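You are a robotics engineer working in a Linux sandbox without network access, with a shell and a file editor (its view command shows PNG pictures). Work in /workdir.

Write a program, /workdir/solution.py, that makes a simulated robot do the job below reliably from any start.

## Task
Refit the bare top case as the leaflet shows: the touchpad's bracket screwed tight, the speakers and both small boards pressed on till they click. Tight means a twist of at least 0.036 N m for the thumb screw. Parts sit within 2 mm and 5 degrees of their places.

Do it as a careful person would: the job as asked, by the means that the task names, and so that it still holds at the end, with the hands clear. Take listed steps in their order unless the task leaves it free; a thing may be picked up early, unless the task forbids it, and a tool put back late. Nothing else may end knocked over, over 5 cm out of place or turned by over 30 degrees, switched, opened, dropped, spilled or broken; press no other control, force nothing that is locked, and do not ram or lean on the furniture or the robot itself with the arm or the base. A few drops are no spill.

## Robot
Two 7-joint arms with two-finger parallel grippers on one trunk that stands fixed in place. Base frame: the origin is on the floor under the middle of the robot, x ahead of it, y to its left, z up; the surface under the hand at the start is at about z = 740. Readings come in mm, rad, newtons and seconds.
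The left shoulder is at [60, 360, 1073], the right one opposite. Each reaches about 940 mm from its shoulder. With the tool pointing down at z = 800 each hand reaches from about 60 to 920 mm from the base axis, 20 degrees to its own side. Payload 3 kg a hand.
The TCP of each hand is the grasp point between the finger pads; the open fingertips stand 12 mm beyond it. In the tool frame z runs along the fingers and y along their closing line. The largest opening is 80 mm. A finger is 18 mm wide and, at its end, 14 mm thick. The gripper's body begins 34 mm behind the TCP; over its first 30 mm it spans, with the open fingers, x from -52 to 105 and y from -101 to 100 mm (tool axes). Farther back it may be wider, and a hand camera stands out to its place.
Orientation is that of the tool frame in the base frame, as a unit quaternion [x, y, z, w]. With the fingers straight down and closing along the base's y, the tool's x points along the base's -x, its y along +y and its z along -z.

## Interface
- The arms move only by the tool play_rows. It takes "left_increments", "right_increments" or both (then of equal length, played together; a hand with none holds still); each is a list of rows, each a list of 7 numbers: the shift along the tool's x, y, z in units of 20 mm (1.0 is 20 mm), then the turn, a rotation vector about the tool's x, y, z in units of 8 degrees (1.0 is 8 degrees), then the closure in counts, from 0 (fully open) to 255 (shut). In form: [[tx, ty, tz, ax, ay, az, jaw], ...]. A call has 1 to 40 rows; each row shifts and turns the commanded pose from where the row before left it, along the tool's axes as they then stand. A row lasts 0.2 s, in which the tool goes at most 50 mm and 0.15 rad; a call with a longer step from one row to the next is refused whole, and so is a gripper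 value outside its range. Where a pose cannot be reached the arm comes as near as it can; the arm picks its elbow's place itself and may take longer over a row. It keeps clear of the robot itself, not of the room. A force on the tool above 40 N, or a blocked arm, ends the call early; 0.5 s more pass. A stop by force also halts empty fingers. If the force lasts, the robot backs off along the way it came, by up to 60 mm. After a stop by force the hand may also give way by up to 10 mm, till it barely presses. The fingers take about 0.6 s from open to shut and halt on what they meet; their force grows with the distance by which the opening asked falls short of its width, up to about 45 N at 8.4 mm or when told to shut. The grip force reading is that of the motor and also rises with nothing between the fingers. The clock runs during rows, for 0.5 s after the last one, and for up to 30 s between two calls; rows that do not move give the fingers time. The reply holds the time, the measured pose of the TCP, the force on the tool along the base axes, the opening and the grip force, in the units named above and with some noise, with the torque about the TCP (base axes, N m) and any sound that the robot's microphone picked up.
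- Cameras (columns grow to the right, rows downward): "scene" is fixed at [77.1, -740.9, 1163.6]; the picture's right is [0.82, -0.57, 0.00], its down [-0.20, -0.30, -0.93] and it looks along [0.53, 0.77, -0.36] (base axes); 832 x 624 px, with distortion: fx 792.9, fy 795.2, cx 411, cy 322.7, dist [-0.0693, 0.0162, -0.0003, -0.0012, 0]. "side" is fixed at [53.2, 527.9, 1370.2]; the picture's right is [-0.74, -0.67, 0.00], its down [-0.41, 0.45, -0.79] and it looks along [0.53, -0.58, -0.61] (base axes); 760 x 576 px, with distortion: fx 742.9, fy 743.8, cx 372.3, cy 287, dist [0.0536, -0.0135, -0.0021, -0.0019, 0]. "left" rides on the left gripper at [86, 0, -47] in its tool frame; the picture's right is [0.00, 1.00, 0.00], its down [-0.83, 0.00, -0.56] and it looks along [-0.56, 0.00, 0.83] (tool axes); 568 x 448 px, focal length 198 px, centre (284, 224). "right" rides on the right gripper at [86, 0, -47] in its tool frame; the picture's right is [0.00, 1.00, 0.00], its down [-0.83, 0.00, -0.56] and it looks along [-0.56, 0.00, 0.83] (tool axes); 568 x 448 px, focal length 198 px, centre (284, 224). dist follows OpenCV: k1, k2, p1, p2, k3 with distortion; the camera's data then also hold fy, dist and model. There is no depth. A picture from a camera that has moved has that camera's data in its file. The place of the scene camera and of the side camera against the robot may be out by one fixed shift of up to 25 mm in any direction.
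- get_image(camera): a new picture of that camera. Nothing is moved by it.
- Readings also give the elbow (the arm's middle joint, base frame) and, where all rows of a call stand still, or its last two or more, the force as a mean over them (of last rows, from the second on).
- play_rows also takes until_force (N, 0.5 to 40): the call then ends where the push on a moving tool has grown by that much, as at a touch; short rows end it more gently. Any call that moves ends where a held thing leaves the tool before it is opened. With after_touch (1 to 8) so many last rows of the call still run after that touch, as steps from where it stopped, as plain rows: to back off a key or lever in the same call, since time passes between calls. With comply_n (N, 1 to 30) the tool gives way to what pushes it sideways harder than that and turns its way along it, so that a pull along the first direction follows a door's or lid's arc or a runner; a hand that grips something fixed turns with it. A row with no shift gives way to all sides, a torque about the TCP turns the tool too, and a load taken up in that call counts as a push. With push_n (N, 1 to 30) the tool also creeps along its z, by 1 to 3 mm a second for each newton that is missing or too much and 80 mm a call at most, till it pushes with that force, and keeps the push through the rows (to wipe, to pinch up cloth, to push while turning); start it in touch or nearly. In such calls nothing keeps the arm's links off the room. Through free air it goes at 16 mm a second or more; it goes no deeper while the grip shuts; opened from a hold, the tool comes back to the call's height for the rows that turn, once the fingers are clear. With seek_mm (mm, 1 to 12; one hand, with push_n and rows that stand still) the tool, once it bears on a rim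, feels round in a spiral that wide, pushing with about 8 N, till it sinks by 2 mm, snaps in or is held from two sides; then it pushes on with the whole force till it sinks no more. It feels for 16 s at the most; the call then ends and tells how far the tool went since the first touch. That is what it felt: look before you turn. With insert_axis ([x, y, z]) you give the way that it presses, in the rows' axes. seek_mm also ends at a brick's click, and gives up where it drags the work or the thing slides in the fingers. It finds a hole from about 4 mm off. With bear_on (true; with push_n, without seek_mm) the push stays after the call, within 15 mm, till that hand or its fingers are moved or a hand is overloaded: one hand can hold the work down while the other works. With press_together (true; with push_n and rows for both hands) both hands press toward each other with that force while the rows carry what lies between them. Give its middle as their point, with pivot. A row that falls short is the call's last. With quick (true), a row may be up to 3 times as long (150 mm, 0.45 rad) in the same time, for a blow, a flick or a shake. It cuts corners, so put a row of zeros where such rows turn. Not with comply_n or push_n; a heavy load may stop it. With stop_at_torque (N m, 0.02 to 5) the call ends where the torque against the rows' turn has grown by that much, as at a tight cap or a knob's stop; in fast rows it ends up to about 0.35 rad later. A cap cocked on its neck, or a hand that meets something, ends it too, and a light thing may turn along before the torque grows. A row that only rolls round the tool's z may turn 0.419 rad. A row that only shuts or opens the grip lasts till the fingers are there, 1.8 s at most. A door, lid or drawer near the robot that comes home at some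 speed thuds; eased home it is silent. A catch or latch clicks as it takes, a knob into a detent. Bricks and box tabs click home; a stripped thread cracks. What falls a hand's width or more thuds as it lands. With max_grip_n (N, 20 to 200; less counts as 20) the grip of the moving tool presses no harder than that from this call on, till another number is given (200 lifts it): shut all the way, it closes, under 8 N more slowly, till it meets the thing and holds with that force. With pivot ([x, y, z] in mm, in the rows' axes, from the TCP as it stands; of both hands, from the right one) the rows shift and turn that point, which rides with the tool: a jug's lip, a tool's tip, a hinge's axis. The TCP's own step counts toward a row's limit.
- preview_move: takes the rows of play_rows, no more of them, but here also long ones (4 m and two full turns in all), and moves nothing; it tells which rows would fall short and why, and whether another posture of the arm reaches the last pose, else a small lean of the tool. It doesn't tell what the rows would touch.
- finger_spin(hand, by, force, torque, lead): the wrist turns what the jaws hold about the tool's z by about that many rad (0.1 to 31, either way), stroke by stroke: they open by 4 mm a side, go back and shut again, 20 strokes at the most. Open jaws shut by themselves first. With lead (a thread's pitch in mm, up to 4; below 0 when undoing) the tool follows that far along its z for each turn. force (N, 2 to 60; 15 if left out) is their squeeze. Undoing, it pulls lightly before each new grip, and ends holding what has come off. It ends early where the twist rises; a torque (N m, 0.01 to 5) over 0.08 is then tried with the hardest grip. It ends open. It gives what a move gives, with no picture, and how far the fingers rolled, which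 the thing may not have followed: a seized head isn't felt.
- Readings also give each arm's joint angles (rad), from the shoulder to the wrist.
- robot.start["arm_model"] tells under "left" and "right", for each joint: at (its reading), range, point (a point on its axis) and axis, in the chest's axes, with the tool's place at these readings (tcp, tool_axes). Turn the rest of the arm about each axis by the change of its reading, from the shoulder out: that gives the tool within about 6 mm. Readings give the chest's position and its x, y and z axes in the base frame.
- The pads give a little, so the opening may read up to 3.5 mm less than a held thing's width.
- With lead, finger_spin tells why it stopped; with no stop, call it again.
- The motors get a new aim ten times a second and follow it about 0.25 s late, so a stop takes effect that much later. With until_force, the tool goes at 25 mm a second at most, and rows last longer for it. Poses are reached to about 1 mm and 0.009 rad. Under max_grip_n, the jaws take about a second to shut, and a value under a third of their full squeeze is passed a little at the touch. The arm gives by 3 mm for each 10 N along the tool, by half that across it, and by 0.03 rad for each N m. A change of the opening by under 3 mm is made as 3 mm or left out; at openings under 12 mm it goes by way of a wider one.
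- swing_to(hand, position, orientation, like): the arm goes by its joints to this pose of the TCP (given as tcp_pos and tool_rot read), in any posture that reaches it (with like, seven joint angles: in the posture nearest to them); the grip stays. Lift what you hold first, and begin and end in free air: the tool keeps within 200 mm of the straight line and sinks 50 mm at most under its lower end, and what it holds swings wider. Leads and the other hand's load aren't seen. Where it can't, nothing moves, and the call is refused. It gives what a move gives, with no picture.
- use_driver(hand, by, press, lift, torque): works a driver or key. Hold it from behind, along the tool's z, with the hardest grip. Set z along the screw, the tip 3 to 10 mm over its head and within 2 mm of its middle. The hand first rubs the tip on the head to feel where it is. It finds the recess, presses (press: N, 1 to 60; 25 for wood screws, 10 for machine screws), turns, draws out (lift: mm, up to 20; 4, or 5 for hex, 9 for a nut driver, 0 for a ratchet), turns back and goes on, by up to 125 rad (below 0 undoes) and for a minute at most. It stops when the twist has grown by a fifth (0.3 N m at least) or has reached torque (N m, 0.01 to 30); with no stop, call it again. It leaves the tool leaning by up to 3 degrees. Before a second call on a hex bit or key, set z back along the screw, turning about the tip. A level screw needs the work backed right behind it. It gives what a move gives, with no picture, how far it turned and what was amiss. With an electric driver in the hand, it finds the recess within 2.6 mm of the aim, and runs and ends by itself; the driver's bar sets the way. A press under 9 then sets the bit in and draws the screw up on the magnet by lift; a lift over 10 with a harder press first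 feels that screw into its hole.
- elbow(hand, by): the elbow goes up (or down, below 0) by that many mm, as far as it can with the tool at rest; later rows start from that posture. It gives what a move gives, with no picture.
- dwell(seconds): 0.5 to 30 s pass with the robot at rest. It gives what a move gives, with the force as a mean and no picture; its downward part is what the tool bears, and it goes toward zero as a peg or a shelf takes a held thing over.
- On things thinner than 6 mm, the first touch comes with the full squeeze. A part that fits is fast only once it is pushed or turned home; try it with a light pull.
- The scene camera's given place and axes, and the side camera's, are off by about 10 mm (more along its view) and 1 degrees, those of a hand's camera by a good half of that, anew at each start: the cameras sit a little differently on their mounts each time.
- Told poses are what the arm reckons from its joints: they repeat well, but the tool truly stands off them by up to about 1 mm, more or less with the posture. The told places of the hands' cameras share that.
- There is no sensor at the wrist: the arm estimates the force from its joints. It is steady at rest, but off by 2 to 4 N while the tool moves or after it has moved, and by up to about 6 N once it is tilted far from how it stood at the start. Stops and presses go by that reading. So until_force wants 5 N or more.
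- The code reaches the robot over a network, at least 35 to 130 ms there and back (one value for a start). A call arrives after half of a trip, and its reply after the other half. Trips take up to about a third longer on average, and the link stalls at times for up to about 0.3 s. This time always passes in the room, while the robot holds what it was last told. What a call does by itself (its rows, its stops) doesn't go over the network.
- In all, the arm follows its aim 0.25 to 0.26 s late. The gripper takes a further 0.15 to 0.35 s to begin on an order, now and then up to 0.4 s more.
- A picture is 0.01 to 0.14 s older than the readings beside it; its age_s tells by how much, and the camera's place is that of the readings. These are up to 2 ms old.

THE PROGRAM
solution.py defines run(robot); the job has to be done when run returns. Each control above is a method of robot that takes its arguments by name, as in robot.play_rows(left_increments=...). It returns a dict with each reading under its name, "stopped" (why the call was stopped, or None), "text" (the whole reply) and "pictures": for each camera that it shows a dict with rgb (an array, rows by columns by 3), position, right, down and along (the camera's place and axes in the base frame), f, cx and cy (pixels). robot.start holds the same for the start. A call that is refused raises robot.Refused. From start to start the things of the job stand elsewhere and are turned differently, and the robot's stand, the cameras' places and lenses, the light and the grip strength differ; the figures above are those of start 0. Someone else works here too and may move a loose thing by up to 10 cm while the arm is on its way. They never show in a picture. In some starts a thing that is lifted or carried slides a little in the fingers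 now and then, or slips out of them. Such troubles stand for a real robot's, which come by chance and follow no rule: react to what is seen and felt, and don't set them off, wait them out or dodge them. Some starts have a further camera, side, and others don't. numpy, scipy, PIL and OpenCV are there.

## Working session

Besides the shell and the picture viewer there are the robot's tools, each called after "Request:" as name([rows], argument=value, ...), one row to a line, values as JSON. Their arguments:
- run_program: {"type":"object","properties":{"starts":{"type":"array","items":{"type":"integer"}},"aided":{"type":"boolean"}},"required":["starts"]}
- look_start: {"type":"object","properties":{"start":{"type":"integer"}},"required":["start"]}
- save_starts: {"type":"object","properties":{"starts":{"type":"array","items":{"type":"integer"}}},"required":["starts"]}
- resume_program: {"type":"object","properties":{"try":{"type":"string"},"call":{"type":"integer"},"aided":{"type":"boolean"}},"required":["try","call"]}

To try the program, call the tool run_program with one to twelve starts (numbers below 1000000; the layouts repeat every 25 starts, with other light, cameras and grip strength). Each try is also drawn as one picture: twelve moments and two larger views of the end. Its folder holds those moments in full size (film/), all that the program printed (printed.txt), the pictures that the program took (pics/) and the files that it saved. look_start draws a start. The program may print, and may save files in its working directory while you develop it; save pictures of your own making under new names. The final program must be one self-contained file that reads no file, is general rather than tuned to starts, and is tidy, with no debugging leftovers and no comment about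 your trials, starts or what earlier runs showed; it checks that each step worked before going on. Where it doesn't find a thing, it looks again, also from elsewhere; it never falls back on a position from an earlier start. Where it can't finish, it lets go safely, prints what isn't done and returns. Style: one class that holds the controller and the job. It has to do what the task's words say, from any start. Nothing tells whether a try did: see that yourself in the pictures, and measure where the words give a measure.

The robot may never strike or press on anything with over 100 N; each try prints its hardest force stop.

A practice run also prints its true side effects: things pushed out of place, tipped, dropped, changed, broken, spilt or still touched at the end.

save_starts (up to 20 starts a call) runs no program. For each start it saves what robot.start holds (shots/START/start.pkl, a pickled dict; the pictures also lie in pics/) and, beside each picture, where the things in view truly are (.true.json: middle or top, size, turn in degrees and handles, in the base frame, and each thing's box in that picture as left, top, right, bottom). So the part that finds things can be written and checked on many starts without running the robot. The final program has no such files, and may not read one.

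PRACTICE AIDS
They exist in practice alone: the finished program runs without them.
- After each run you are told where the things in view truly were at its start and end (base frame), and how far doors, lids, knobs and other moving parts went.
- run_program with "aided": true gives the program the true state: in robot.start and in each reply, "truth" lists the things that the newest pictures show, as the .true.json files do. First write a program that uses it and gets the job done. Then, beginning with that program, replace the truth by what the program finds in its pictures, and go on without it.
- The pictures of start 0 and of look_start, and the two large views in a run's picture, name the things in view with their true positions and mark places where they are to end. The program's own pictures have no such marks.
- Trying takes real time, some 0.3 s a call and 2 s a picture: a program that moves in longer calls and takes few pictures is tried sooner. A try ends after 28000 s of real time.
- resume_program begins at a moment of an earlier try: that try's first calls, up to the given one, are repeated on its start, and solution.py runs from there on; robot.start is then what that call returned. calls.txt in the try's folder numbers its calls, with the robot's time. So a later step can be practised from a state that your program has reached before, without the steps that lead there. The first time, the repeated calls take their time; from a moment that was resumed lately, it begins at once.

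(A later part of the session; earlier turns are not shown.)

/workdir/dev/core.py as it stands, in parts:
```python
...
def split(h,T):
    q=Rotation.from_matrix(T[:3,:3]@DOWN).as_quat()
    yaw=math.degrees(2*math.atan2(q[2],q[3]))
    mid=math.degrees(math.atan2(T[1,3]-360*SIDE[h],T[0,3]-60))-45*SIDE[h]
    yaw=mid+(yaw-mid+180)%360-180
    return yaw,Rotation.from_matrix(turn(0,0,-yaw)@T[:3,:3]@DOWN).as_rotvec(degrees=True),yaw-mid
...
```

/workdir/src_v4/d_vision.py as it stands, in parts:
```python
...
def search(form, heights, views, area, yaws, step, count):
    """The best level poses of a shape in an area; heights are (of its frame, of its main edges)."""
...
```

```bash
cd /workdir && cat > dev/t39.py <<'E'
import glob,re,sys
for f in sorted(sum((glob.glob(f'/workdir/runs/{r}_*/log.txt') for r in sys.argv[1:]),[])):
    L=open(f).read().split('\n')
    for i,l in enumerate(L):
        m=re.search(r' set_down <(\S+) (\S+) (\S+) y(\S+) t([\d.]+)>',l)
        if not m: continue
        x,y,z,yaw,t=map(float,m.groups())
        if abs(z-3.2)>.3 or t>5: continue
        j=i
        while j>0 and ' set_aside ' not in L[j] and ' persist' not in L[j]: j-=1
        kind='H' if any('hand_over' in k for k in L[j:i]) else 's'
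        src=re.search(r't([\d.]+)>',L[j])
        best=''
        fits=[re.search(r'fit screw <\S+ \S+ \S+ y\S+ t(\S+)> -> \[<\S+ \S+ \S+ y\S+ t\S+> (\S+)\]',k) for k in L[j:i]]
        fits=[(float(a[1]),float(a[2])) for a in fits if a]
        if kind=='H' and len(fits)>20:
            fits=fits[-22:]; b=max(fits[1:],key=lambda a:a[1]); best='nom %.2f best %+.0f %.2f nominal-tilt best %.2f'%(fits[0][1],b[0]-fits[0][0],b[1],max(a[1] for a in fits if abs(a[0]-fits[0][0])<1))
        k=i
        while k<len(L) and 'release' not in L[k] and '!!' not in L[k]: k+=1
        g=lambda s:(re.search(r'#\d+ (\w) \d+ (<.*?>) w (\S+)',s).groups() if re.search(r'#\d+ (\w) \d+ (<.*?>) w (\S+)',s) else None)
        res='?'
        for j2 in range(i,len(L)):
            n=re.search(r'recognise screw<(\S+) (\S+)',L[j2])
            if n and abs(float(n[1])-x)<5 and abs(float(n[2])-y)<5:
                kk=next((k for k in L[j2:j2+16] if 'recognise ->' in k),'None'); r=re.search(r'(<.*>)',kk)
                res=r[1] if r else 'lost'; break
        print(f.split('/')[-2][-3:],l.split()[0],kind,src and src[1],g(L[k-1]),(g(L[k+1]) or [0,0])[1],best,'=>',res)
E
python dev/t39.py 020 021
```

```text
200 151.6 s 0.1 ('r', '<-150.5 30.1 12.5 y90.2 t0.1>', '8.8') <-150.5 30.1 12.4 y90.2 t0.1>  => <-150.4 30.6 2.4 y-0.1 t0.1>
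200 181.9 s 0.1 ('r', '<-175.3 -29.5 14.3 y90.2 t0.3>', '8.6') <-175.4 -29.5 14.3 y90.2 t0.3>  => <-174.0 -29.6 3.1 y-0.1 t0.1>
200 213.5 s 0.1 ('r', '<-151.2 87.2 13.1 y89.9 t0.1>', '8.6') <-151.2 87.2 13.1 y89.9 t0.1>  => <-150.4 90.2 2.8 y-0.1 t0.1>
201 149.6 s 0.1 ('r', '<-174.4 29.7 13.7 y90.2 t0.2>', '8.6') <-174.3 29.7 13.7 y90.2 t0.2>  => <-175.0 29.8 3.3 y0.1 t0.0>
201 502.2 H 90.0 ('r', '<-176.0 29.5 49.9 y83.3 t2.2>', '0.0') 0  => <-172.9 39.4 0.9 y84.1 t90.0>
201 555.8 H 90.0 ('l', '<-174.8 30.2 13.4 y-90.2 t0.4>', '8.6') <-174.8 30.2 13.4 y-90.2 t0.4>  => <-175.0 29.0 3.4 y0.1 t0.0>
203 422.2 s None ('r', '<-175.1 -30.6 14.1 y89.6 t0.3>', '8.6') <-175.1 -30.6 14.1 y89.6 t0.1>  => <-175.2 -30.5 3.9 y0.4 t0.0>
204 753.1 H 89.9 ('r', '<-174.5 28.7 15.8 y90.3 t0.1>', '8.6') <-174.5 28.7 15.8 y90.3 t0.3>  => <-174.7 27.8 3.2 y-0.1 t0.1>
208 404.5 H 179.9 ('r', '<-174.0 -30.1 15.3 y89.6 t0.2>', '8.5') <-174.0 -30.1 15.3 y89.6 t0.2>  => <-174.0 -30.1 3.0 y0.0 t0.1>
208 787.1 H 90.0 ('r', '<-175.9 -29.1 13.9 y90.1 t0.2>', '8.5') <-175.9 -29.1 13.9 y90.1 t0.2>  => <-176.0 -38.4 0.6 y-86.3 t90.0>
208 863.5 H 90.0 ('r', '<-175.5 -29.1 14.0 y90.2 t0.2>', '8.5') <-175.5 -29.1 14.0 y90.2 t0.2>  => <-175.5 -29.5 3.2 y-0.1 t0.1>
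210 292.4 H 90.1 ('r', '<-173.9 -60.1 13.5 y89.5 t0.3>', '9.0') <-173.9 -60.2 13.4 y89.5 t0.3>  => <-174.3 -60.4 2.9 y0.0 t0.1>
210 668.0 H 89.9 ('l', '<-175.3 -59.8 14.0 y-89.8 t0.2>', '8.7') <-175.3 -59.8 14.0 y-89.8 t0.2>  => <-175.0 -60.3 2.2 y-0.1 t0.1>
210 706.3 H 89.9 ('l', '<-175.2 -58.7 11.7 y-90.2 t0.3>', '9.1') <-175.2 -58.7 11.7 y-90.2 t0.3>  => <-174.8 -59.5 2.4 y-0.1 t0.1>
210 742.1 H 89.9 ('l', '<-175.1 -58.7 10.3 y-90.0 t0.2>', '9.1') <-175.1 -58.7 10.4 y-90.0 t0.2>  => <-175.1 -59.6 2.8 y-0.1 t0.1>
210 987.1 H 90.0 ('r', '<-174.5 -59.5 13.7 y89.7 t0.4>', '8.8') <-174.5 -59.5 13.7 y89.7 t0.4>  => <-174.6 -59.5 3.3 y-0.1 t0.0>
211 289.2 H 180.0 ('l', '<-175.1 89.9 16.1 y-89.8 t0.3>', '8.7') <-175.0 89.9 16.1 y-89.8 t0.3>  => <-175.0 90.2 3.4 y0.0 t0.0>
211 754.2 s 0.0 ('r', '<-175.1 86.5 13.5 y89.8 t0.2>', '8.7') <-175.1 86.4 13.5 y89.8 t0.1>  => <-174.9 89.7 3.2 y-0.0 t0.1>
214 152.0 s 0.1 ('r', '<-174.7 -119.8 13.6 y90.0 t0.1>', '8.5') <-174.7 -119.8 13.6 y90.0 t0.1>  => <-174.0 -119.2 3.2 y-0.1 t0.0>
214 441.2 H 90.0 ('r', '<-174.8 -119.9 13.6 y89.6 t0.1>', '8.7') <-174.8 -119.9 13.6 y89.6 t0.1>  => <-174.7 -120.7 3.0 y-0.1 t0.0>
214 625.7 s 0.1 ('r', '<-174.5 -121.2 14.1 y90.2 t8.1>', '8.5') <-174.4 -121.2 14.1 y90.2 t8.1>  => <-174.5 -120.1 3.3 y-0.0 t0.0>
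215 306.4 H 90.0 ('r', '<-174.6 -119.7 14.1 y90.1 t0.5>', '8.6') <-174.6 -119.7 14.1 y90.1 t0.5>  => <-174.1 -129.6 1.7 y-88.0 t90.0>
215 591.4 H 90.0 ('r', '<-175.7 -120.0 14.1 y89.8 t0.5>', '8.6') <-175.7 -120.1 14.1 y89.8 t0.5>  => <-175.2 -119.9 3.7 y0.0 t0.0>
218 452.8 H 90.0 ('r', '<-173.9 -30.2 13.2 y89.8 t0.3>', '8.6') <-173.9 -30.1 13.2 y89.8 t0.3>  => <-173.9 -29.3 1.9 y-0.1 t0.1>
218 686.5 s 46.0 ('l', '<-149.6 -34.4 12.4 y-89.6 t46.2>', '8.7') <-149.6 -34.4 12.3 y-89.6 t46.2>  => <-149.4 -29.5 4.3 y-0.2 t0.0>
220 369.8 s 0.0 ('r', '<-174.0 -63.1 13.6 y90.0 t14.9>', '8.8') <-174.0 -63.0 13.6 y90.0 t14.9>  => <-174.1 -59.7 2.8 y0.0 t0.0>
220 403.7 s 0.0 ('r', '<-174.9 -60.2 12.0 y89.6 t0.7>', '9.1') <-174.9 -60.1 12.0 y90.2 t0.7>  => <-174.6 -61.4 2.9 y0.0 t0.0>
223 216.7 s 0.1 ('l', '<-174.7 32.4 13.2 y-90.3 t0.3>', '8.6') <-174.7 32.4 13.2 y-90.2 t0.3>  => <-174.6 30.2 3.0 y-0.1 t0.1>
226 149.9 s 0.0 ('r', '<-150.4 30.2 14.1 y-0.2 t0.3>', '8.7') <-150.4 30.2 14.1 y-0.2 t0.3>  => <-150.4 30.7 2.6 y0.0 t0.0>
226 245.1 H 90.0 ('l', '<-150.1 90.4 11.4 y0.1 t5.8>', '9.0') <-150.1 90.4 11.4 y0.1 t5.8> nom 0.51 best +6 0.78 nominal-tilt best 0.56 => <-148.8 90.7 2.5 y0.1 t0.0>
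226 679.0 H 180.0 ('l', '<-149.9 29.9 14.8 y0.0 t0.0>', '8.7') <-149.9 29.8 14.8 y0.0 t0.0> nom 0.67 best +0 0.74 nominal-tilt best 0.74 => <-151.2 29.9 2.6 y0.0 t0.0>
229 740.3 H 90.0 ('l', '<-151.7 30.5 12.1 y-0.1 t6.0>', '9.0') <-151.3 30.5 12.1 y-0.6 t6.0> nom 0.09 best +6 0.77 nominal-tilt best 0.67 => <-160.7 30.9 0.5 y-178.6 t90.0>
229 794.3 H 90.0 ('r', '<-150.2 29.4 12.3 y0.0 t6.0>', '9.0') <-150.1 29.3 12.3 y0.0 t6.0> nom 0.60 best +6 0.72 nominal-tilt best 0.63 => <-158.2 29.5 0.8 y-179.1 t90.0>
229 851.0 H 90.0 ('l', '<-151.8 30.7 13.2 y-0.5 t6.0>', '8.8') <-151.7 30.7 13.1 y-0.5 t6.0> nom 0.68 best +6 0.79 nominal-tilt best 0.68 => <-160.6 30.5 0.5 y178.8 t90.0>
229 906.2 H 90.0 ('r', '<-150.3 30.7 13.4 y0.3 t0.3>', '8.8') <-150.3 30.7 13.4 y0.3 t0.3> nom 0.67 best +6 0.72 nominal-tilt best 0.70 => <-150.4 30.6 3.0 y0.0 t0.1>
233 402.6 H 179.9 ('r', '<-149.9 -30.8 15.4 y-0.2 t0.5>', '8.7') <-149.9 -30.9 15.4 y-0.2 t0.5> nom 0.74 best +0 0.75 nominal-tilt best 0.75 => <-150.2 -30.9 3.2 y-0.1 t0.1>
233 825.0 H 90.0 ('r', '<-151.1 -29.3 14.1 y0.1 t6.0>', '8.7') <-151.1 -29.3 14.1 y0.1 t6.0> nom 0.54 best +6 0.78 nominal-tilt best 0.58 => <-157.9 -29.6 0.6 y179.6 t90.0>
233 905.9 H 90.0 ('l', '<-151.9 -30.6 10.7 y0.0 t6.0>', '9.0') <-151.9 -30.6 10.7 y0.0 t6.0> nom 0.13 best +6 0.75 nominal-tilt best 0.68 => <-161.2 -30.4 0.2 y179.7 t90.0>
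233 959.1 H 90.0 ('r', '<-150.9 -30.1 14.8 y0.1 t6.0>', '8.7') <-150.9 -30.1 14.8 y0.2 t6.0> nom 0.57 best +6 0.72 nominal-tilt best 0.57 => <-158.1 -30.3 0.3 y-179.2 t90.0>
233 1012.7 H 90.0 ('l', '<-150.5 -30.6 13.8 y-0.2 t0.3>', '8.7') <-150.5 -30.6 13.8 y-0.2 t0.3> nom 0.70 best +6 0.75 nominal-tilt best 0.70 => <-150.9 -30.7 3.0 y-0.0 t0.1>
235 291.7 H 90.0 ('r', '<-149.9 -60.6 13.5 y0.0 t0.4>', '8.7') <-149.9 -60.5 13.5 y0.0 t0.4> nom 0.70 best +6 0.79 nominal-tilt best 0.70 => <-149.7 -60.3 3.1 y-0.1 t0.1>
235 713.9 H 89.9 ('r', '<-151.0 -59.6 15.0 y-0.1 t6.0>', '8.7') <-151.0 -59.6 15.0 y-0.1 t6.0> nom 0.59 best +6 0.77 nominal-tilt best 0.69 => <-158.1 -59.2 0.8 y-179.9 t90.0>
235 768.0 H 90.0 ('l', '<-152.0 -59.7 13.4 y0.5 t11.8>', '8.7') <-152.0 -59.7 13.4 y0.5 t11.8> nom 0.38 best +12 0.65 nominal-tilt best 0.53 => <-157.5 -59.4 -0.4 y-179.5 t90.0>
235 822.7 H 90.0 ('r', '<-150.9 -58.8 14.6 y-0.1 t6.1>', '8.7') <-150.9 -58.8 14.5 y-0.1 t6.1> nom 0.58 best +6 0.78 nominal-tilt best 0.71 => <-158.6 -58.5 0.4 y179.0 t90.0>
235 876.3 H 90.0 ('l', '<-151.5 -60.4 14.1 y0.2 t5.6>', '8.7') <-151.5 -60.4 14.0 y0.2 t5.6> nom 0.60 best +6 0.78 nominal-tilt best 0.60 => <-160.8 -60.0 -0.4 y179.2 t90.0>
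235 1041.7 H 90.0 ('r', '<-174.9 -59.2 14.5 y0.1 t0.1>', '8.7') <-174.8 -59.2 14.5 y0.1 t0.1> nom 0.64 best +6 0.73 nominal-tilt best 0.69 => <-175.1 -59.4 3.7 y-0.0 t0.1>
235 1271.9 H 90.0 ('l', '<-175.3 -59.7 13.5 y0.1 t5.7>', '8.7') <-175.3 -59.7 13.5 y0.1 t5.7> nom 0.54 best +6 0.71 nominal-tilt best 0.56 => <-183.1 -59.6 0.0 y-179.2 t90.0>
235 1326.1 H 90.0 ('r', '<-172.9 -60.4 12.4 y0.2 t5.8>', '9.1') <-172.9 -60.4 12.3 y0.2 t5.8> nom 0.74 best -6 0.86 nominal-tilt best 0.75 => <-175.4 -60.1 3.3 y-0.0 t0.1>
236 263.7 H 180.0 ('l', '<-149.1 90.9 13.8 y0.2 t0.2>', '8.7') <-149.1 90.9 13.7 y0.2 t0.2> nom 0.86 best +0 0.86 nominal-tilt best 0.86 => <-149.9 90.6 3.0 y0.0 t0.0>
236 715.7 s 0.0 ('r', '<-153.0 89.5 14.5 y-0.1 t0.4>', '8.7') <-153.0 89.5 14.5 y-0.1 t0.4>  => <-150.1 89.3 3.7 y-0.0 t0.0>
240 281.1 H 90.0 ('r', '<-151.1 -121.0 14.7 y-0.3 t6.0>', '8.7') <-151.1 -121.0 14.7 y-0.3 t6.0> nom 0.53 best +6 0.75 nominal-tilt best 0.53 => <-159.9 -121.1 0.7 y179.5 t90.0>
240 337.6 H 90.0 ('l', '<-150.2 -119.9 14.0 y0.0 t5.8>', '8.4') <-150.2 -119.9 13.9 y0.0 t5.8> nom 0.49 best +6 0.64 nominal-tilt best 0.49 => <-158.8 -120.1 0.6 y178.5 t90.0>
240 405.7 H 90.0 ('l', '<-149.5 -120.2 14.1 y0.1 t0.2>', '8.4') <-149.4 -120.2 14.1 y0.1 t0.2> nom 0.55 best +6 0.60 nominal-tilt best 0.55 => <-149.4 -120.3 2.8 y0.2 t0.0>
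240 1573.7 s 46.0 ('r', '<-178.9 -119.7 10.5 y180.0 t45.9>', '9.0') <-178.9 -119.7 10.5 y180.0 t45.9>  => <-174.9 -119.4 2.9 y0.0 t0.0>
241 513.3 s 0.0 ('r', '<-149.8 -59.2 15.2 y0.3 t20.1>', '8.6') <-149.8 -59.2 15.2 y0.3 t20.1>  => <-150.4 -59.0 3.2 y-0.1 t0.0>
241 698.6 s 0.0 ('r', '<-173.0 -59.9 14.9 y0.6 t30.4>', '8.6') <-173.1 -59.9 14.9 y-0.1 t29.9>  => <-175.3 -59.6 3.4 y-0.1 t0.0>
243 449.2 H 90.0 ('r', '<-151.1 -30.8 14.5 y0.0 t5.6>', '8.7') <-151.2 -30.7 14.5 y0.0 t5.7> nom 0.49 best +6 0.71 nominal-tilt best 0.52 => <-159.3 -30.4 -0.3 y179.2 t90.1>
243 511.4 H 90.1 ('l', '<-150.0 -29.8 13.3 y-0.1 t0.5>', '8.7') <-150.0 -29.8 13.3 y-0.1 t0.5> nom 0.69 best +6 0.73 nominal-tilt best 0.69 => <-151.1 -29.8 2.4 y-0.0 t0.0>
243 735.7 s 46.0 ('l', '<-179.2 -29.8 11.1 y-179.9 t45.9>', '8.8') <-179.2 -29.8 11.1 y-179.9 t45.9>  => <-174.7 -29.8 3.3 y0.1 t0.0>
244 501.4 s 0.1 ('r', '<-152.9 -118.9 13.3 y-0.1 t19.7>', '8.7') <-152.9 -118.9 13.3 y-0.1 t19.7>  => <-149.6 -118.8 2.8 y-0.0 t0.1>
246 231.1 s 0.1 ('r', '<-153.5 29.7 13.5 y0.0 t0.4>', '8.6') <-153.5 29.7 13.4 y0.0 t0.3>  => <-150.6 29.6 2.8 y-0.0 t0.1>
246 431.2 H 179.9 ('l', '<-150.0 30.0 13.9 y-0.1 t0.4>', '8.6') <-150.4 30.4 13.9 y-0.1 t0.4> nom 0.65 best -6 0.69 nominal-tilt best 0.66 => <-150.3 30.5 3.1 y-0.0 t0.1>
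246 662.9 H 90.0 ('l', '<-150.3 30.0 13.6 y-0.1 t0.1>', '8.6') <-150.4 30.0 13.6 y-0.1 t0.1> nom 0.61 best +0 0.61 nominal-tilt best 0.61 => <-150.6 30.0 2.8 y0.0 t0.1>
247 570.1 H 90.0 ('r', '<-149.9 -29.3 14.0 y0.0 t0.3>', '8.8') <-149.8 -29.3 14.0 y0.0 t0.3> nom 0.61 best +6 0.67 nominal-tilt best 0.61 => <-150.0 -29.5 3.0 y0.0 t0.1>
247 776.0 H 90.0 ('r', '<-150.1 -29.9 13.6 y0.2 t0.3>', '8.8') <-150.1 -29.9 13.6 y0.1 t0.3> nom 0.70 best +0 0.70 nominal-tilt best 0.70 => <-150.1 -30.1 3.0 y-0.2 t0.1>
249 261.3 s 0.1 ('r', '<-175.4 89.7 14.3 y179.5 t0.1>', '8.5') <-175.4 89.7 14.3 y179.5 t0.1>  => <-175.6 89.7 3.3 y-0.2 t0.1>
249 961.2 H 89.9 ('l', '<-151.9 90.6 14.3 y0.0 t12.1>', '8.6') <-151.9 90.6 14.2 y0.0 t12.1> nom 0.40 best +12 0.56 nominal-tilt best 0.40 => <-157.6 90.2 -0.5 y179.5 t90.1>
249 1022.9 H 90.1 ('r', '<-175.2 89.9 14.4 y-179.9 t0.4>', '8.6') <-175.2 90.0 14.4 y-179.9 t0.4> nom 0.76 best -6 0.79 nominal-tilt best 0.78 => <-174.7 90.0 3.6 y-0.1 t0.1>
```

```bash
cd /workdir && cat src/c_models.py; cat dev/t38.py
```

```text
# ---------------------------------------------------------------- the case, the job board and the parts
# The case's frame lies in the middle of its floor, x toward the keyboard. A part's frame lies in the
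# middle of its bottom, y along it; a screw's in the middle of its head, z away from the shank.

BOTH = (-1, 1)
BENCH_HEIGHT = 740
BENCH, MAT = -12.5, -4.5
WINDOW_X = -50.15
HOLES = [(WINDOW_X + x, y) for y in (54.5, -54.5) for x in (18, -18)]
PINS = [(WINDOW_X, 54.5), (WINDOW_X, -54.5), (46, 78), (46, -78), (-31, 122), (-31, 88), (-31, -84), (-31, -126),
        (-69, 131.7), (-69, 78.3), (-69, -78.3), (-69, -131.7)]

CASE = shape(mark(outline(35.95, 0, 44.03, 131.05, 0.5, step=4), outline(16.48, -1.27, 17.85, 66.9, 0.9, step=3),
                  outline(66.67, 43.25, 6.5, 9.3, 0.9), outline(WINDOW_X, 0, 22.35, 41.4, 0, 1, 3),
                  outline(0, 0, 93.6, 143.6, 3.7, -1, 5), *[circle(*hole, 3.5, 2.7, -1, 16) for hole in HOLES],
                  *[circle(*hole, 1.25, 2.7, 0, 8) for hole in HOLES]))
GROUND = shape(solid(0, 0, 2000, 2000, -99, BENCH), solid(-35, 0, 170, 390, -99, MAT),
               solid(-83, 0, 10.6, 143.6, -99, 0), solid(32.9, 0, 60.7, 143.6, -99, 0.5),
               *[solid(0, side * 92.5, 93.6, 51.1, -99, 0) for side in BOTH])
FIXTURES = shape(*[solid(side * 91, 0, 3, 144, MAT, 3.7) for side in BOTH],
                 *[solid(0, side * 142.5, 94, 1.5, MAT, 3.7) for side in BOTH],
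                 *[solid(i * 88, j * 140, 12, 14, MAT, 3) for i in BOTH for j in BOTH],
                 *[solid(*pin, 1.5, 1.5, 0, 9, 1) for pin in PINS], *[solid(*hole, 3.5, 3.5, 0, 2.7, 1) for hole in HOLES],
                 solid(75, -248, 10, 65, MAT, 8), solid(50, 237, 13, 25, MAT, 4), solid(-45, 250, 17, 36, MAT, 4),
                 solid(-106.7, -225, 14, 9, MAT, 4), solid(-103.3, -325, 14, 9, MAT, 4), solid(120, 330, 14, 43, MAT, 42),
                 solid(0, 750, 400, 300, BENCH, 120), solid(0, -820, 400, 300, BENCH, 60))
LEAFLET = shape(mark(line((0, -210, 0), (0, 210, 0), step=6),
                     *[line((0, side * 210, 0), (135, side * 210, 265), step=6) for side in BOTH]))
LEAFLET_ROOM, UNSEEN_LEAFLET_ROOM = (
    shape(*[solid(94 + z / 2, 0, 100, half, z, z + 10) for z in range(0, 280, 10)]) for half in (245, 400))

SCREW = shape(drum(0, 0, 4.8, -3.3, 3.3, 28), drum(0, 0, 1.15, -7.7, -3.3, 4), flanks=True)
SCREW_HEAD = shape(drum(0, 0, 4.8, -3.3, 3.3, 28), flanks=True)
THUMB_SCREW = Record(form=SCREW, depth=2)
UPRIGHT, LEANING, LYING, UPSIDE_DOWN = 0, 46, 90, 180
SCREW_HEIGHT = {UPRIGHT: 7.7, LEANING: 5.9, LYING: 4.9, UPSIDE_DOWN: 3.4}
SCREW_STARTED, SCREW_TIGHT = 10.5, 7.5

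# Of each part: the height of its main edges; where along it, from which sides, how wide and how far
# above its bottom the fingers take it; and how far it sinks onto its place from the first possible touch.
TOUCHPAD = Record(
    form=shape(plate(0, 0, 26, 46, 4.2, 5.2, 3), plate(0, 0, 18.05, 36.05, 5.2, 6.3, 3),
               block(0, 18, 6.9, 6.9, 6.3, 15), solid(0, 0, 22, 41, 0, 4)),
    plane=5.5, grips=[18], yaws=(0, 90, 180, 270), width=14, tip=8.5, depth=4.5, symmetric=False, clicks=False)
BRACKET = Record(
    form=shape(plate(0, 0, 27, 60.9, 0, 1.1, 4), *[flange(side * 26.3, 30, 1.1, 6.8) for side in BOTH],
               mark(outline(0, 18, 9.9, 9.9, 1.1), outline(0, -18.1, 2.1, 18.1, 1.1, step=3),
                    *[circle(x, y, 1.9 if x else 1.6, 1.1) for x in (-18, 0, 18) for y in (-54.45, 54.45)])),
    plane=1, grips=[0, -15, 15], yaws=(90, 270), width=54, tip=2.7, depth=8.5, symmetric=False, clicks=False)
SPEAKER = Record(
    form=shape(block(0, 0, 8.15, 21.55, 0, 9.15), *[solid(0, side * 26.8, 5.4, 5.4, 0, 2.6, 1) for side in BOTH],
               mark(stadium(6, 7.15, 9.15), stadium(3.3, 7.15, 9.15),
                    *[circle(0, side * 26.8, radius, 2.65) for side in BOTH for radius in (1.9, 5.4)])),
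    plane=9, grips=[0], yaws=(90, 270), width=16.5, tip=5, depth=8, symmetric=True, clicks=True)
POWER_BOARD = Record(
    form=shape(plate(0, 0, 9.05, 22, 0.8, 1.2), block(0, 4.45, 6, 6.5, 1.2, 8.8), plate(0, -7.8, 2.7, 2.7, 2.6, 4.2),
               mark(*[circle(0, side * 17.05, 1.9, 1.2) for side in BOTH])),
    plane=2, grips=[4.45], yaws=(90, 270), width=12, tip=3.2, depth=6.5, symmetric=False, clicks=True)
PORT_BOARD = Record(
    form=shape(plate(0, 0, 12, 26, 0.8, 1.2), block(0, -6.7, 6.35, 7.6, 1.2, 8.2), block(0, 10.95, 7, 3, 1.2, 5),
               mark(*[circle(0, side * 21, 1.9, 1.2) for side in BOTH])),
    plane=2, grips=[-6.7], yaws=(90, 270), width=13, tip=3.2, depth=6.5, symmetric=False, clicks=True)
BAR = Record(
    form=shape(plate(0, 0, 7.85, 84.8, 0, 1.3, 4), *[flange(side * 7.4, 59.8, 1.3, 7.4) for side in BOTH],
               mark(*[circle(0, side * 77.9, 2.1, 1.3, count=16) for side in BOTH])),
    plane=1, grips=[0, -25, 25, -45, 45], yaws=(90, 270), width=16, tip=2.4, depth=8, symmetric=True, clicks=False)

STEPS_BEFORE_SCREWS = [("touchpad", TOUCHPAD, (WINDOW_X, 0, -3.8)), ("bracket", BRACKET, (WINDOW_X, 0, 2.7))]
STEPS_AFTER_SCREWS = [("left speaker", SPEAKER, (-69, 105, 0.2)), ("right speaker", SPEAKER, (-69, -105, 0.2)),
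                      ("power button board", POWER_BOARD, (-31.1, 105, 2)), ("port board", PORT_BOARD, (-31.1, -105, 2)),
                      ("support bar", BAR, (45.95, 0, 1))]


# ---------------------------------------------------------------- the hands

SIDE = {"left": 1, "right": -1}
OTHER = {"left": "right", "right": "left"}
DOWN = np.diag([-1.0, 1, -1])
FINGERTIP = 12.3
LEANS = (0, -8, -15, -20, 10, 20, 25, 30, 38, 46)
CAMERA = pose((86, 0, -47), np.array([[0, -0.8269, -0.5623], [1, 0, 0], [0, -0.5623, 0.8269]]))


def pointing(yaw, lean=0):
    """The tool's rotation: straight down, leant about the closing line, and turned about the vertical."""
    return turn(0, 0, yaw) @ turn(0, lean, 0) @ DOWN


def hand_points(closed, opened):
    """Points on the hand, in the tool's frame, while the jaws move between two openings."""
    inner, outer = closed / 2, opened / 2 + 14
    pad = np.linspace(inner, outer, math.ceil((outer - inner) / 3) + 1)
    finger = np.vstack([cloud(np.linspace(-9, 9, 7), pad, [FINGERTIP]), cloud((-9, 0, 9), (inner, outer), (7, 0)),
                        cloud((-11, 11), [outer + 5], [-8]), cloud((-12, 12), [outer + 16], [-20])])
    body = np.vstack([cloud((-26, 0, 26), np.linspace(-101, 101, 11), [-36]), cloud((-34, 34), (-101, 0, 101), [-95])])
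    camera = np.vstack([cloud([101], (-16, 16), [-36]), cloud([114], (-16, 16), [-62])])
    return np.vstack([finger, finger * (1, -1, 1), body, camera, circle(0, 0, 90, -115, count=12)[:, :3],
                      circle(0, 0, 100, -200, count=12)[:, :3]])


def hand_outlines(opening):
    """Corners of convex pieces that hide the room from the hand's camera."""
    pieces = [cloud((-33, 33), (-102, 102), (-33, -50))]
    for half, profile in ((10, [(-0.7, 13), (15, 13), (-0.7, -10), (19, -10)]), (12, [(16, -2), (4, -8), (20, -36), (43, -33)])):
        pieces += [[(x, side * (opening / 2 + y), z) for x in (-half, half) for y, z in profile] for side in BOTH]
    return pieces


def pads(opening):
    """The edges of the finger pads that the hand's camera sees well."""
    edges = []
    for side in BOTH:
        a, b, c = side * (opening / 2 + np.array([0, 9, 14]))
        edges += [line((9.1, a, 9.7), (9.1, c, 9.7), step=0.5), line((9.1, b, -5), (9.1, b, 9.7), step=0.7),
                  line((9.1, c, -3), (9.1, c, 9.7), step=0.7), line((-9.4, a, -5), (-9.4, b, -5), step=0.5)]
    return shape(mark(*edges))


from rep import *
for run in sys.argv[1:]:
    R=Run(run); txt='\n'.join(R.lines)
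    good=[int(m[1]) for m in re.finditer(r'#(\d+) image \w+ ?\n[^\n]*refit_grip[^\n]*\n[^\n]*fit screw',txt)]
    o=[]
    for n in good:
        v=R.view(n); g=driving_grips()[0]; T=v.tool@inverse(g.tool)
        a=best_of(fit(SCREW,T@level(0,0,dz)@tipped(t),[v],np.r_[.3,.1,1,.2,8,.2],(3,2,1.5,1.5,1.5)) for t in (-10,0,10) for dz in (0,1.5))
        s=six_of(inverse(T)@a[0]); o.append('%s%+.0f/%.1f(%.2f)'%(v.hand[0],s[4],s[2],a[1]))
    print(run[-3:],' '.join(o),flush=True)
```

```bash
cd /workdir && cat src/d_vision.py
```

```text
# ---------------------------------------------------------------- vision
# A view holds a picture, its lens, the camera's pose and the pixels that the hand leaves free.

def view_of(picture, position, opening, mount):
    """The view of a hand camera's picture, taken with the TCP at a position."""
    left, _, right = np.linalg.svd(np.c_[picture["right"], picture["down"], picture["along"]])
    rotation = left @ right
    view = Record(image=np.asarray(picture["rgb"], np.float32), focal=picture["f"], opening=opening,
                  centre=np.array([picture["cx"], picture["cy"]]) - 0.5,
                  told=pose(position + rotation @ CAMERA[:3, :3].T @ CAMERA[:3, 3], rotation))
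    return mounted(view, mount)


def mounted(view, mount):
    """Give a view the pose of a camera that is off its drawn place by mount."""
    free = np.ones(view.image.shape[:2], np.uint8)
    for corners in hand_outlines(view.opening):
        pixels = project(view, moved(inverse(CAMERA @ mount), corners))
        cv2.fillConvexPoly(free, cv2.convexHull(pixels.round().astype(np.int32)), 0)
    view.camera, view.free = view.told @ mount, free > 0
    return view


def project(view, points):
    """Pixels of points given in the camera's frame."""
    return view.centre + view.focal * points[..., :2] / np.maximum(points[..., 2:], 1)


def sample(image, pixels):
    flat = pixels.astype(np.float32).reshape(pixels.shape[0], -1, 2)
    values = cv2.remap(image, flat, None, cv2.INTER_LINEAR, borderMode=cv2.BORDER_REPLICATE)
    return values.reshape(pixels.shape[:-1] + image.shape[2:])


def in_sight(view, pixels):
    """Which pixels lie in the picture and show nothing of the hand."""
    inside = ((pixels > 5) & (pixels < np.array(view.free.shape[::-1]) - 6)).all(-1)
    index = np.where(inside[..., None], pixels, 0).round().astype(int)
    return inside & view.free[index[..., 1], index[..., 0]]


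def visible(view, form, to_camera, blockers=()):
    """Edge points of a shape that a view shows: places, pixels and normals in the picture."""
    points, directions = contour(form, inverse(to_camera)[:3, 3])
    seen = moved(to_camera, points)
    pixels = project(view, seen)
    along = project(view, moved(to_camera, points + 0.1 * directions)) - pixels
    length = np.linalg.norm(along, axis=1)
    keep = in_sight(view, pixels) & (seen[:, 2] > 25) & (length > 0.02 * view.focal / np.abs(seen[:, 2]))
    for thing in blockers:
        to_thing = inverse(thing.pose) @ view.camera
        keep[keep] = ~hidden(thing.form.solids, to_thing[:3, 3], moved(to_thing, seen[keep]))
    along = along[keep] / length[keep, None]
    return points[keep], pixels[keep], along[:, ::-1] * (1, -1)


def trace(view, pixels, normals, reach):
    """The most likely edge along each normal: its offset in pixels and its contrast."""
    step = max(0.25, reach / 10)
    steps = np.arange(-reach - 4 * step, reach + 4.01 * step, step)
    across = pixels[:, None] + steps[:, None] * normals[:, None]
    along = (normals[:, ::-1] * (1, -1))[:, None]
    profile = sum(sample(view.image, across + k * along) for k in (-0.8, 0, 0.8)) / 3
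    slope = np.linalg.norm(profile[:, 4:] - profile[:, :-4], axis=2) / math.sqrt(3)
    slope = cv2.GaussianBlur(slope, (5, 1), 1.2)
    middle, steps = slope[:, 2:-2], steps[4:-4]
    peak = (middle >= slope[:, 1:-3]) & (middle >= slope[:, 3:-1])
    merit = peak * middle ** (0.5 if reach <= 2 else 1) * np.exp(-0.7 * (steps / reach) ** 2)
    best, row = merit.argmax(1), np.arange(len(slope))
    before, at, after = slope[row, best], slope[row, best + 2], slope[row, best + 4]
    refinement = np.clip((before - after) / np.minimum(before - 2 * at + after, -1e-3), -1, 1)
    return steps[best] + step * refinement, at * (merit[row, best] > 0)


def adjust(sightings, to_cameras, start, spread, reaches, blockers=()):
    """Fit parameters so that the edges of shapes meet those in the views.

    sightings are pairs of a shape and a view; to_cameras turns the parameters into the pose of each
    shape in its camera, and spread is how far each parameter may be from zero. Gives the parameters
    and the share of the edges that the pictures bear out.
    """
    values, support, count = np.array(start, float), 0.0, 0
    for reach in reaches:
        matches, trusts, support, count = [], [], 0.0, 0
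        for index, ((form, view), to_camera) in enumerate(zip(sightings, to_cameras(values))):
            points, pixels, normals = visible(view, form, to_camera, blockers)
            if len(points):
                offset, contrast = trace(view, pixels, normals, reach)
                matches.append((index, view, points, normals, (pixels * normals).sum(1) + offset))
                trusts.append(np.clip((contrast - 2) / 5, 0, 1))
                support += (trusts[-1] * np.exp(-(offset / 0.9) ** 2)).sum()
                count += len(points)
        if count < 12:
            return values, 0.0

        def errors(trial):
            poses = to_cameras(trial)
            return np.concatenate([(project(view, moved(poses[i], points)) * normals).sum(1) - found
                                   for i, view, points, normals, found in matches])

        trust, error = np.concatenate(trusts) / max(1, reach / 2) ** 2, errors(values)
        slopes = np.stack([(errors(values + step) - error) / 0.01 for step in 0.01 * np.eye(len(values))], 1)
        change, stiffness = np.zeros(len(values)), 1 / np.square(spread)
        for width in (reach / 2, reach / 3, reach / 4, reach / 4):
            weight = trust / (1 + ((error + slopes @ change) / width) ** 2)
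            change = -np.linalg.solve(slopes.T @ (slopes * weight[:, None]) + np.diag(stiffness),
                                      slopes.T @ (weight * error) + stiffness * values)
        values += change
    return values, support / count


def fit(form, guess, views, spread, reaches=(5, 3, 2, 1.5, 1.5), blockers=()):
    """The pose near a guess at which a shape fits the views, and how well it does."""
    cameras = [inverse(view.camera) @ guess for view in views]

    def to_cameras(values):
        change = nudge(values)
        return [camera @ change for camera in cameras]

    values, support = adjust([(form, view) for view in views], to_cameras, np.zeros(6), spread, reaches, blockers)
    return guess @ nudge(values), support


def grid(area, step):
    """Points (x, y) that cover an area (x from, x to, y from, y to)."""
    xs, ys = np.arange(area[0], area[1], step), np.arange(area[2], area[3], step)
    return np.stack(np.meshgrid(xs, ys, indexing="ij"), -1).astype(float)


def plan_view(view, points, height):
    """A view laid out on a grid at some height: colours, and where the view shows them."""
    seen = moved(inverse(view.camera), np.dstack([points, np.broadcast_to(height, points.shape[:2])]))
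    pixels = project(view, seen)
    return sample(view.image, pixels), in_sight(view, pixels) & (seen[..., 2] > 25)


def edge_field(views, points, height):
    """Edges of the views' plan as complex numbers whose angle is twice the edge's direction."""
    total, weights = 0, 1e-3
    for view in views:
        colours, shown = plan_view(view, points, height)
        dx, dy = (cv2.Sobel(colours, -1, *order, scale=1 / 8) for order in ((0, 1), (1, 0)))
        doubled = ((dx + 1j * dy) ** 2).mean(2)
        offset = np.linalg.norm(points - view.camera[:2, 3], axis=2)
        above = view.camera[2, 3] - height
        weight = shown * (100 * above / (offset ** 2 + above ** 2)) ** 2
        total = total + weight * doubled / (np.abs(doubled) + 30)
        weights = weights + weight
    return total / weights


def search(form, heights, views, area, yaws, step, count):
    """The best level poses of a shape in an area; heights are (of its frame, of its main edges)."""
    base, plane = heights
    points, directions = contour(form, np.array([0, 0, 1e4]))
    keep = (np.abs(points[:, 2] - plane) < 3.1) & (np.abs(directions[:, 2]) < 0.5)
    places = (points[keep, 0] + 1j * points[keep, 1]) / step
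    doubled = -(directions[keep, 0] + 1j * directions[keep, 1]) ** 2
    margin = math.ceil(np.abs(places).max()) + 2
    points = grid(np.array(area) + margin * step * np.array([-1, 1, -1, 1]), step)
    size = [fft.next_fast_len(n) for n in points.shape[:2]]
    blur = np.exp(-12 * (fft.fftfreq(size[0])[:, None] ** 2 + fft.fftfreq(size[1]) ** 2))
    spectrum = (fft.fft2(edge_field(views, points, base + plane), size) * blur).astype(np.complex64)
    points = points[margin:-margin, margin:-margin]
    best, best_yaw = np.zeros(points.shape[:2], np.float32), np.zeros(points.shape[:2])
    groups = [group for group in (doubled.real > 0, doubled.real <= 0) if group.any()]
    for yaw in yaws:
        spin, score = np.exp(1j * math.radians(yaw)), 1
        for group in groups:
            template, turned = np.zeros(size, np.complex64), places[group] * spin
            np.add.at(template, (turned.real.round().astype(int), turned.imag.round().astype(int)), doubled[group] * spin ** 2)
            match = fft.ifft2(spectrum * fft.fft2(template).conj()).real[margin:, margin:] / group.sum()
            score = score * np.maximum(match[:best.shape[0], :best.shape[1]], 0) ** (0.25 + group.mean() / 2)
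        best_yaw[score > best] = yaw
        best = np.maximum(best, score)
    return [level(*points[i, j], base, best_yaw[i, j]) for i, j in peaks(best, round(6 / step), count)]


def peaks(score, radius, count):
    """Indices of the highest local maxima of a map."""
    score = score.astype(np.float32)
    tops = np.argwhere((score >= cv2.dilate(score, np.ones((2 * radius + 1,) * 2))) & (score > 0))
    return tops[np.argsort(-score[tops[:, 0], tops[:, 1]])[:count]]


def calibrate(views, case):
    """Find a camera's mount from its views of the case, taken from far to near with open jaws."""
    values, spread = np.zeros(12), np.array([8, 8, 8, 1, 1, 1, 20, 20, 1.5, 0.05, 0.05, 2])
    seen = []

    def to_cameras(trial):
        cases = [inverse(view.told @ nudge(trial[:6])) @ case @ nudge(trial[6:]) for view in views]
        return cases + [inverse(CAMERA @ nudge(trial[:6]))] * len(views)

    def misfit(trial):
        gaps = [six_of(inverse(found) @ expected) * (1, 1, 1, 2, 2, 2) * support ** 2
                for (found, support), expected in zip(seen, to_cameras(trial))]
        return np.concatenate(gaps + [trial / spread])

    for view in views:
        mounted(view, nudge(values[:6]))
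        guesses = [case @ nudge(values[6:])]
        for lift in (0,) if seen else (-8, 0, 8):
            yaws = heading(guesses[0]) + np.arange(-2, 3)
            guesses += search(CASE, (guesses[0][2, 3] + lift, 0.5), [view], around(guesses[0], 30), yaws, 2, 1)
        found, support = best_of(fit(CASE, guess, [view], (5, 5, 5, 1, 1, 1), (5, 4, 3, 2, 1.5)) for guess in guesses)
        seen.append((inverse(view.camera) @ found, support))
        values = least_squares(misfit, values, loss="soft_l1").x
    sightings = [(CASE, mounted(view, nudge(values[:6]))) for view in views]
    values, _ = adjust(sightings, to_cameras, values, spread, (3, 2))
    sightings += [(pads(view.opening), Record(**{**vars(view), "free": np.ones_like(view.free)})) for view in views]
    values, support = adjust(sightings, to_cameras, values, spread, (4, 3, 2, 1.5, 1.5))
    return nudge(values[:6]), case @ nudge(values[6:]), support


def best_of(fits):
    return max(fits, key=lambda found: found[1], default=(None, 0))


def nearest_views(views, position, count=3):
    """The views that show a point best."""
    def distance(view):
        seen = moved(inverse(view.camera), position)
        return np.linalg.norm(seen) + 1000 * (seen[2] < 25 or not in_sight(view, project(view, seen)))
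    return sorted(views, key=distance)[:count]


def fit_part(kind, guess, views, blockers=()):
    """Fit a part either way round; it lies level unless it fits clearly better aslant."""
    views = nearest_views(views, guess[:3, 3])
    aslant, support = best_of(fit(kind.form, guess @ level(0, 0, 0, yaw), views, (3, 3, 3, 4, 4, 4), (6, 4, 3, 2, 1.5, 1.5), blockers)
                              for yaw in ((0,) if kind.symmetric else (0, 180)))
    flat = fit(kind.form, level(*aslant[:3, 3], heading(aslant)), views, (2, 2, 2, 0.1, 0.1, 2), (3, 2, 1.5, 1.5), blockers)
    return flat if flat[1] > support - 0.07 else (aslant, support)


def find_part(kind, views, area, floor, others):
    """The pose and support of what looks most like a part in an area and is none of some other things."""
    yaws = np.arange(-90, 90 if kind.symmetric else 270, 230 / kind.form.edges[:, 1].max())
    fits = []
    for lift in (-3, 0.5, 4, 8):
        guesses = search(kind.form, (floor + lift, kind.plane), views, area, yaws, 1.5, 40)
        guesses = [guess for guess in guesses if all(apart(guess, other.pose) > 16 for other in others if other.form is not SCREW)]
        fits += [fit_part(kind, guess, views) for guess in guesses[:8]]
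    return best_of(fits)


def dark_spots(views, points):
    """How much each point looks like the middle of a dark thing of a screw head's size."""
    total, weights = 0, 0.2
    for view in views:
        light = np.log(cv2.GaussianBlur(view.image.max(2), (0, 0), 0.7) + 12)
        seen = moved(inverse(view.camera), points).astype(np.float32)
        distance = np.linalg.norm(seen, axis=-1, keepdims=True)
        across = np.cross(seen, np.float32([0, 1, 0]))
        across /= np.linalg.norm(across, axis=-1, keepdims=True)
        upward = np.cross(seen / distance, across)
        core, ring = (np.stack([project(view, seen + radius * (math.cos(angle) * across + math.sin(angle) * upward))
                                for angle in np.arange(count) * 2 * np.pi / count], -2) for radius, count in ((2.5, 5), (9, 10)))
        darkness = np.sort(sample(light, ring))[..., 1:4].mean(-1) - sample(light, core).mean(-1)
        weight = in_sight(view, core).all(-1) * (seen[..., 2] > 25) * np.minimum(220 / distance[..., 0], 1.3) ** 2
        total, weights = total + weight * np.clip(darkness, -0.2, 0.8), weights + weight
    return total / weights


def brightened(view):
    """A view in which edges in the dark count as much as those in the light."""
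    return Record(**{**vars(view), "image": 80 * np.log(view.image + 12)})


def edge_picture(view):
    """A view's edges as vectors of up to unit length whose angle is twice that of the edge's normal."""
    dx, dy = (cv2.Sobel(view.image, -1, *order, scale=1 / 8) for order in ((1, 0), (0, 1)))
    doubled = ((dx + 1j * dy) ** 2).mean(2)
    doubled /= np.abs(doubled) + 5 * np.sqrt(np.abs(doubled)) + 1e-6
    return np.dstack([doubled.real, doubled.imag]).astype(np.float32)


def fit_screw(views, position, floors):
    """The pose of a screw that rests on one of the floors near a position, and how well it fits."""
    views = list(map(brightened, views))
    shifts, edges = cloud(np.arange(-6, 6.1, 0.6), np.arange(-6, 6.1, 0.6), (-0.4, 0.4)), list(map(edge_picture, views))

    def best_shift(guess):
        total, count = np.zeros(len(shifts)), 1
        for view, edge in zip(views, edges):
            to_camera = inverse(view.camera)
            _, pixels, normals = visible(view, SCREW, to_camera @ guess)
            if len(pixels):
                slide = project(view, moved(to_camera, guess[:3, 3] + shifts)) - project(view, moved(to_camera, guess[:3, 3]))
                doubled = np.c_[normals[:, 0] ** 2 - normals[:, 1] ** 2, 2 * normals.prod(1)]
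                total, count = total + (sample(edge, pixels + slide[:, None]) * doubled).sum((1, 2)), count + len(pixels)
        return shifted(guess, shifts[total.argmax()]), total.max() / count

    fits = []
    for ground in np.unique(surface(floors, position[:2] + shifts[:, :2]).round()):
        for angle, height in SCREW_HEIGHT.items():
            guess, score = best_of(best_shift(level(*position[:2], ground + height, yaw) @ tipped(angle))
                                   for yaw in (range(0, 360, 12) if angle % 180 else [0]))
            found, support = fit(SCREW, guess, views, screw_spread(guess), [1.5] * 3)
            rests = abs(surface(floors, found[:2, 3]) - ground) < 1.5
            fits.append((found, score + support / 2 - 0.15 * (not rests)))
    return best_of(fits)


def screw_spread(screw):
    """How far a screw may be off its pose: it turns only about the vertical."""
    return np.r_[1, 1, 1, 0.1 + 3 * np.abs(screw[2, :3]) * (1, 1, 0)]


def posture(screw):
    return min(SCREW_HEIGHT, key=lambda angle: abs(angle - tilt(screw)))
```

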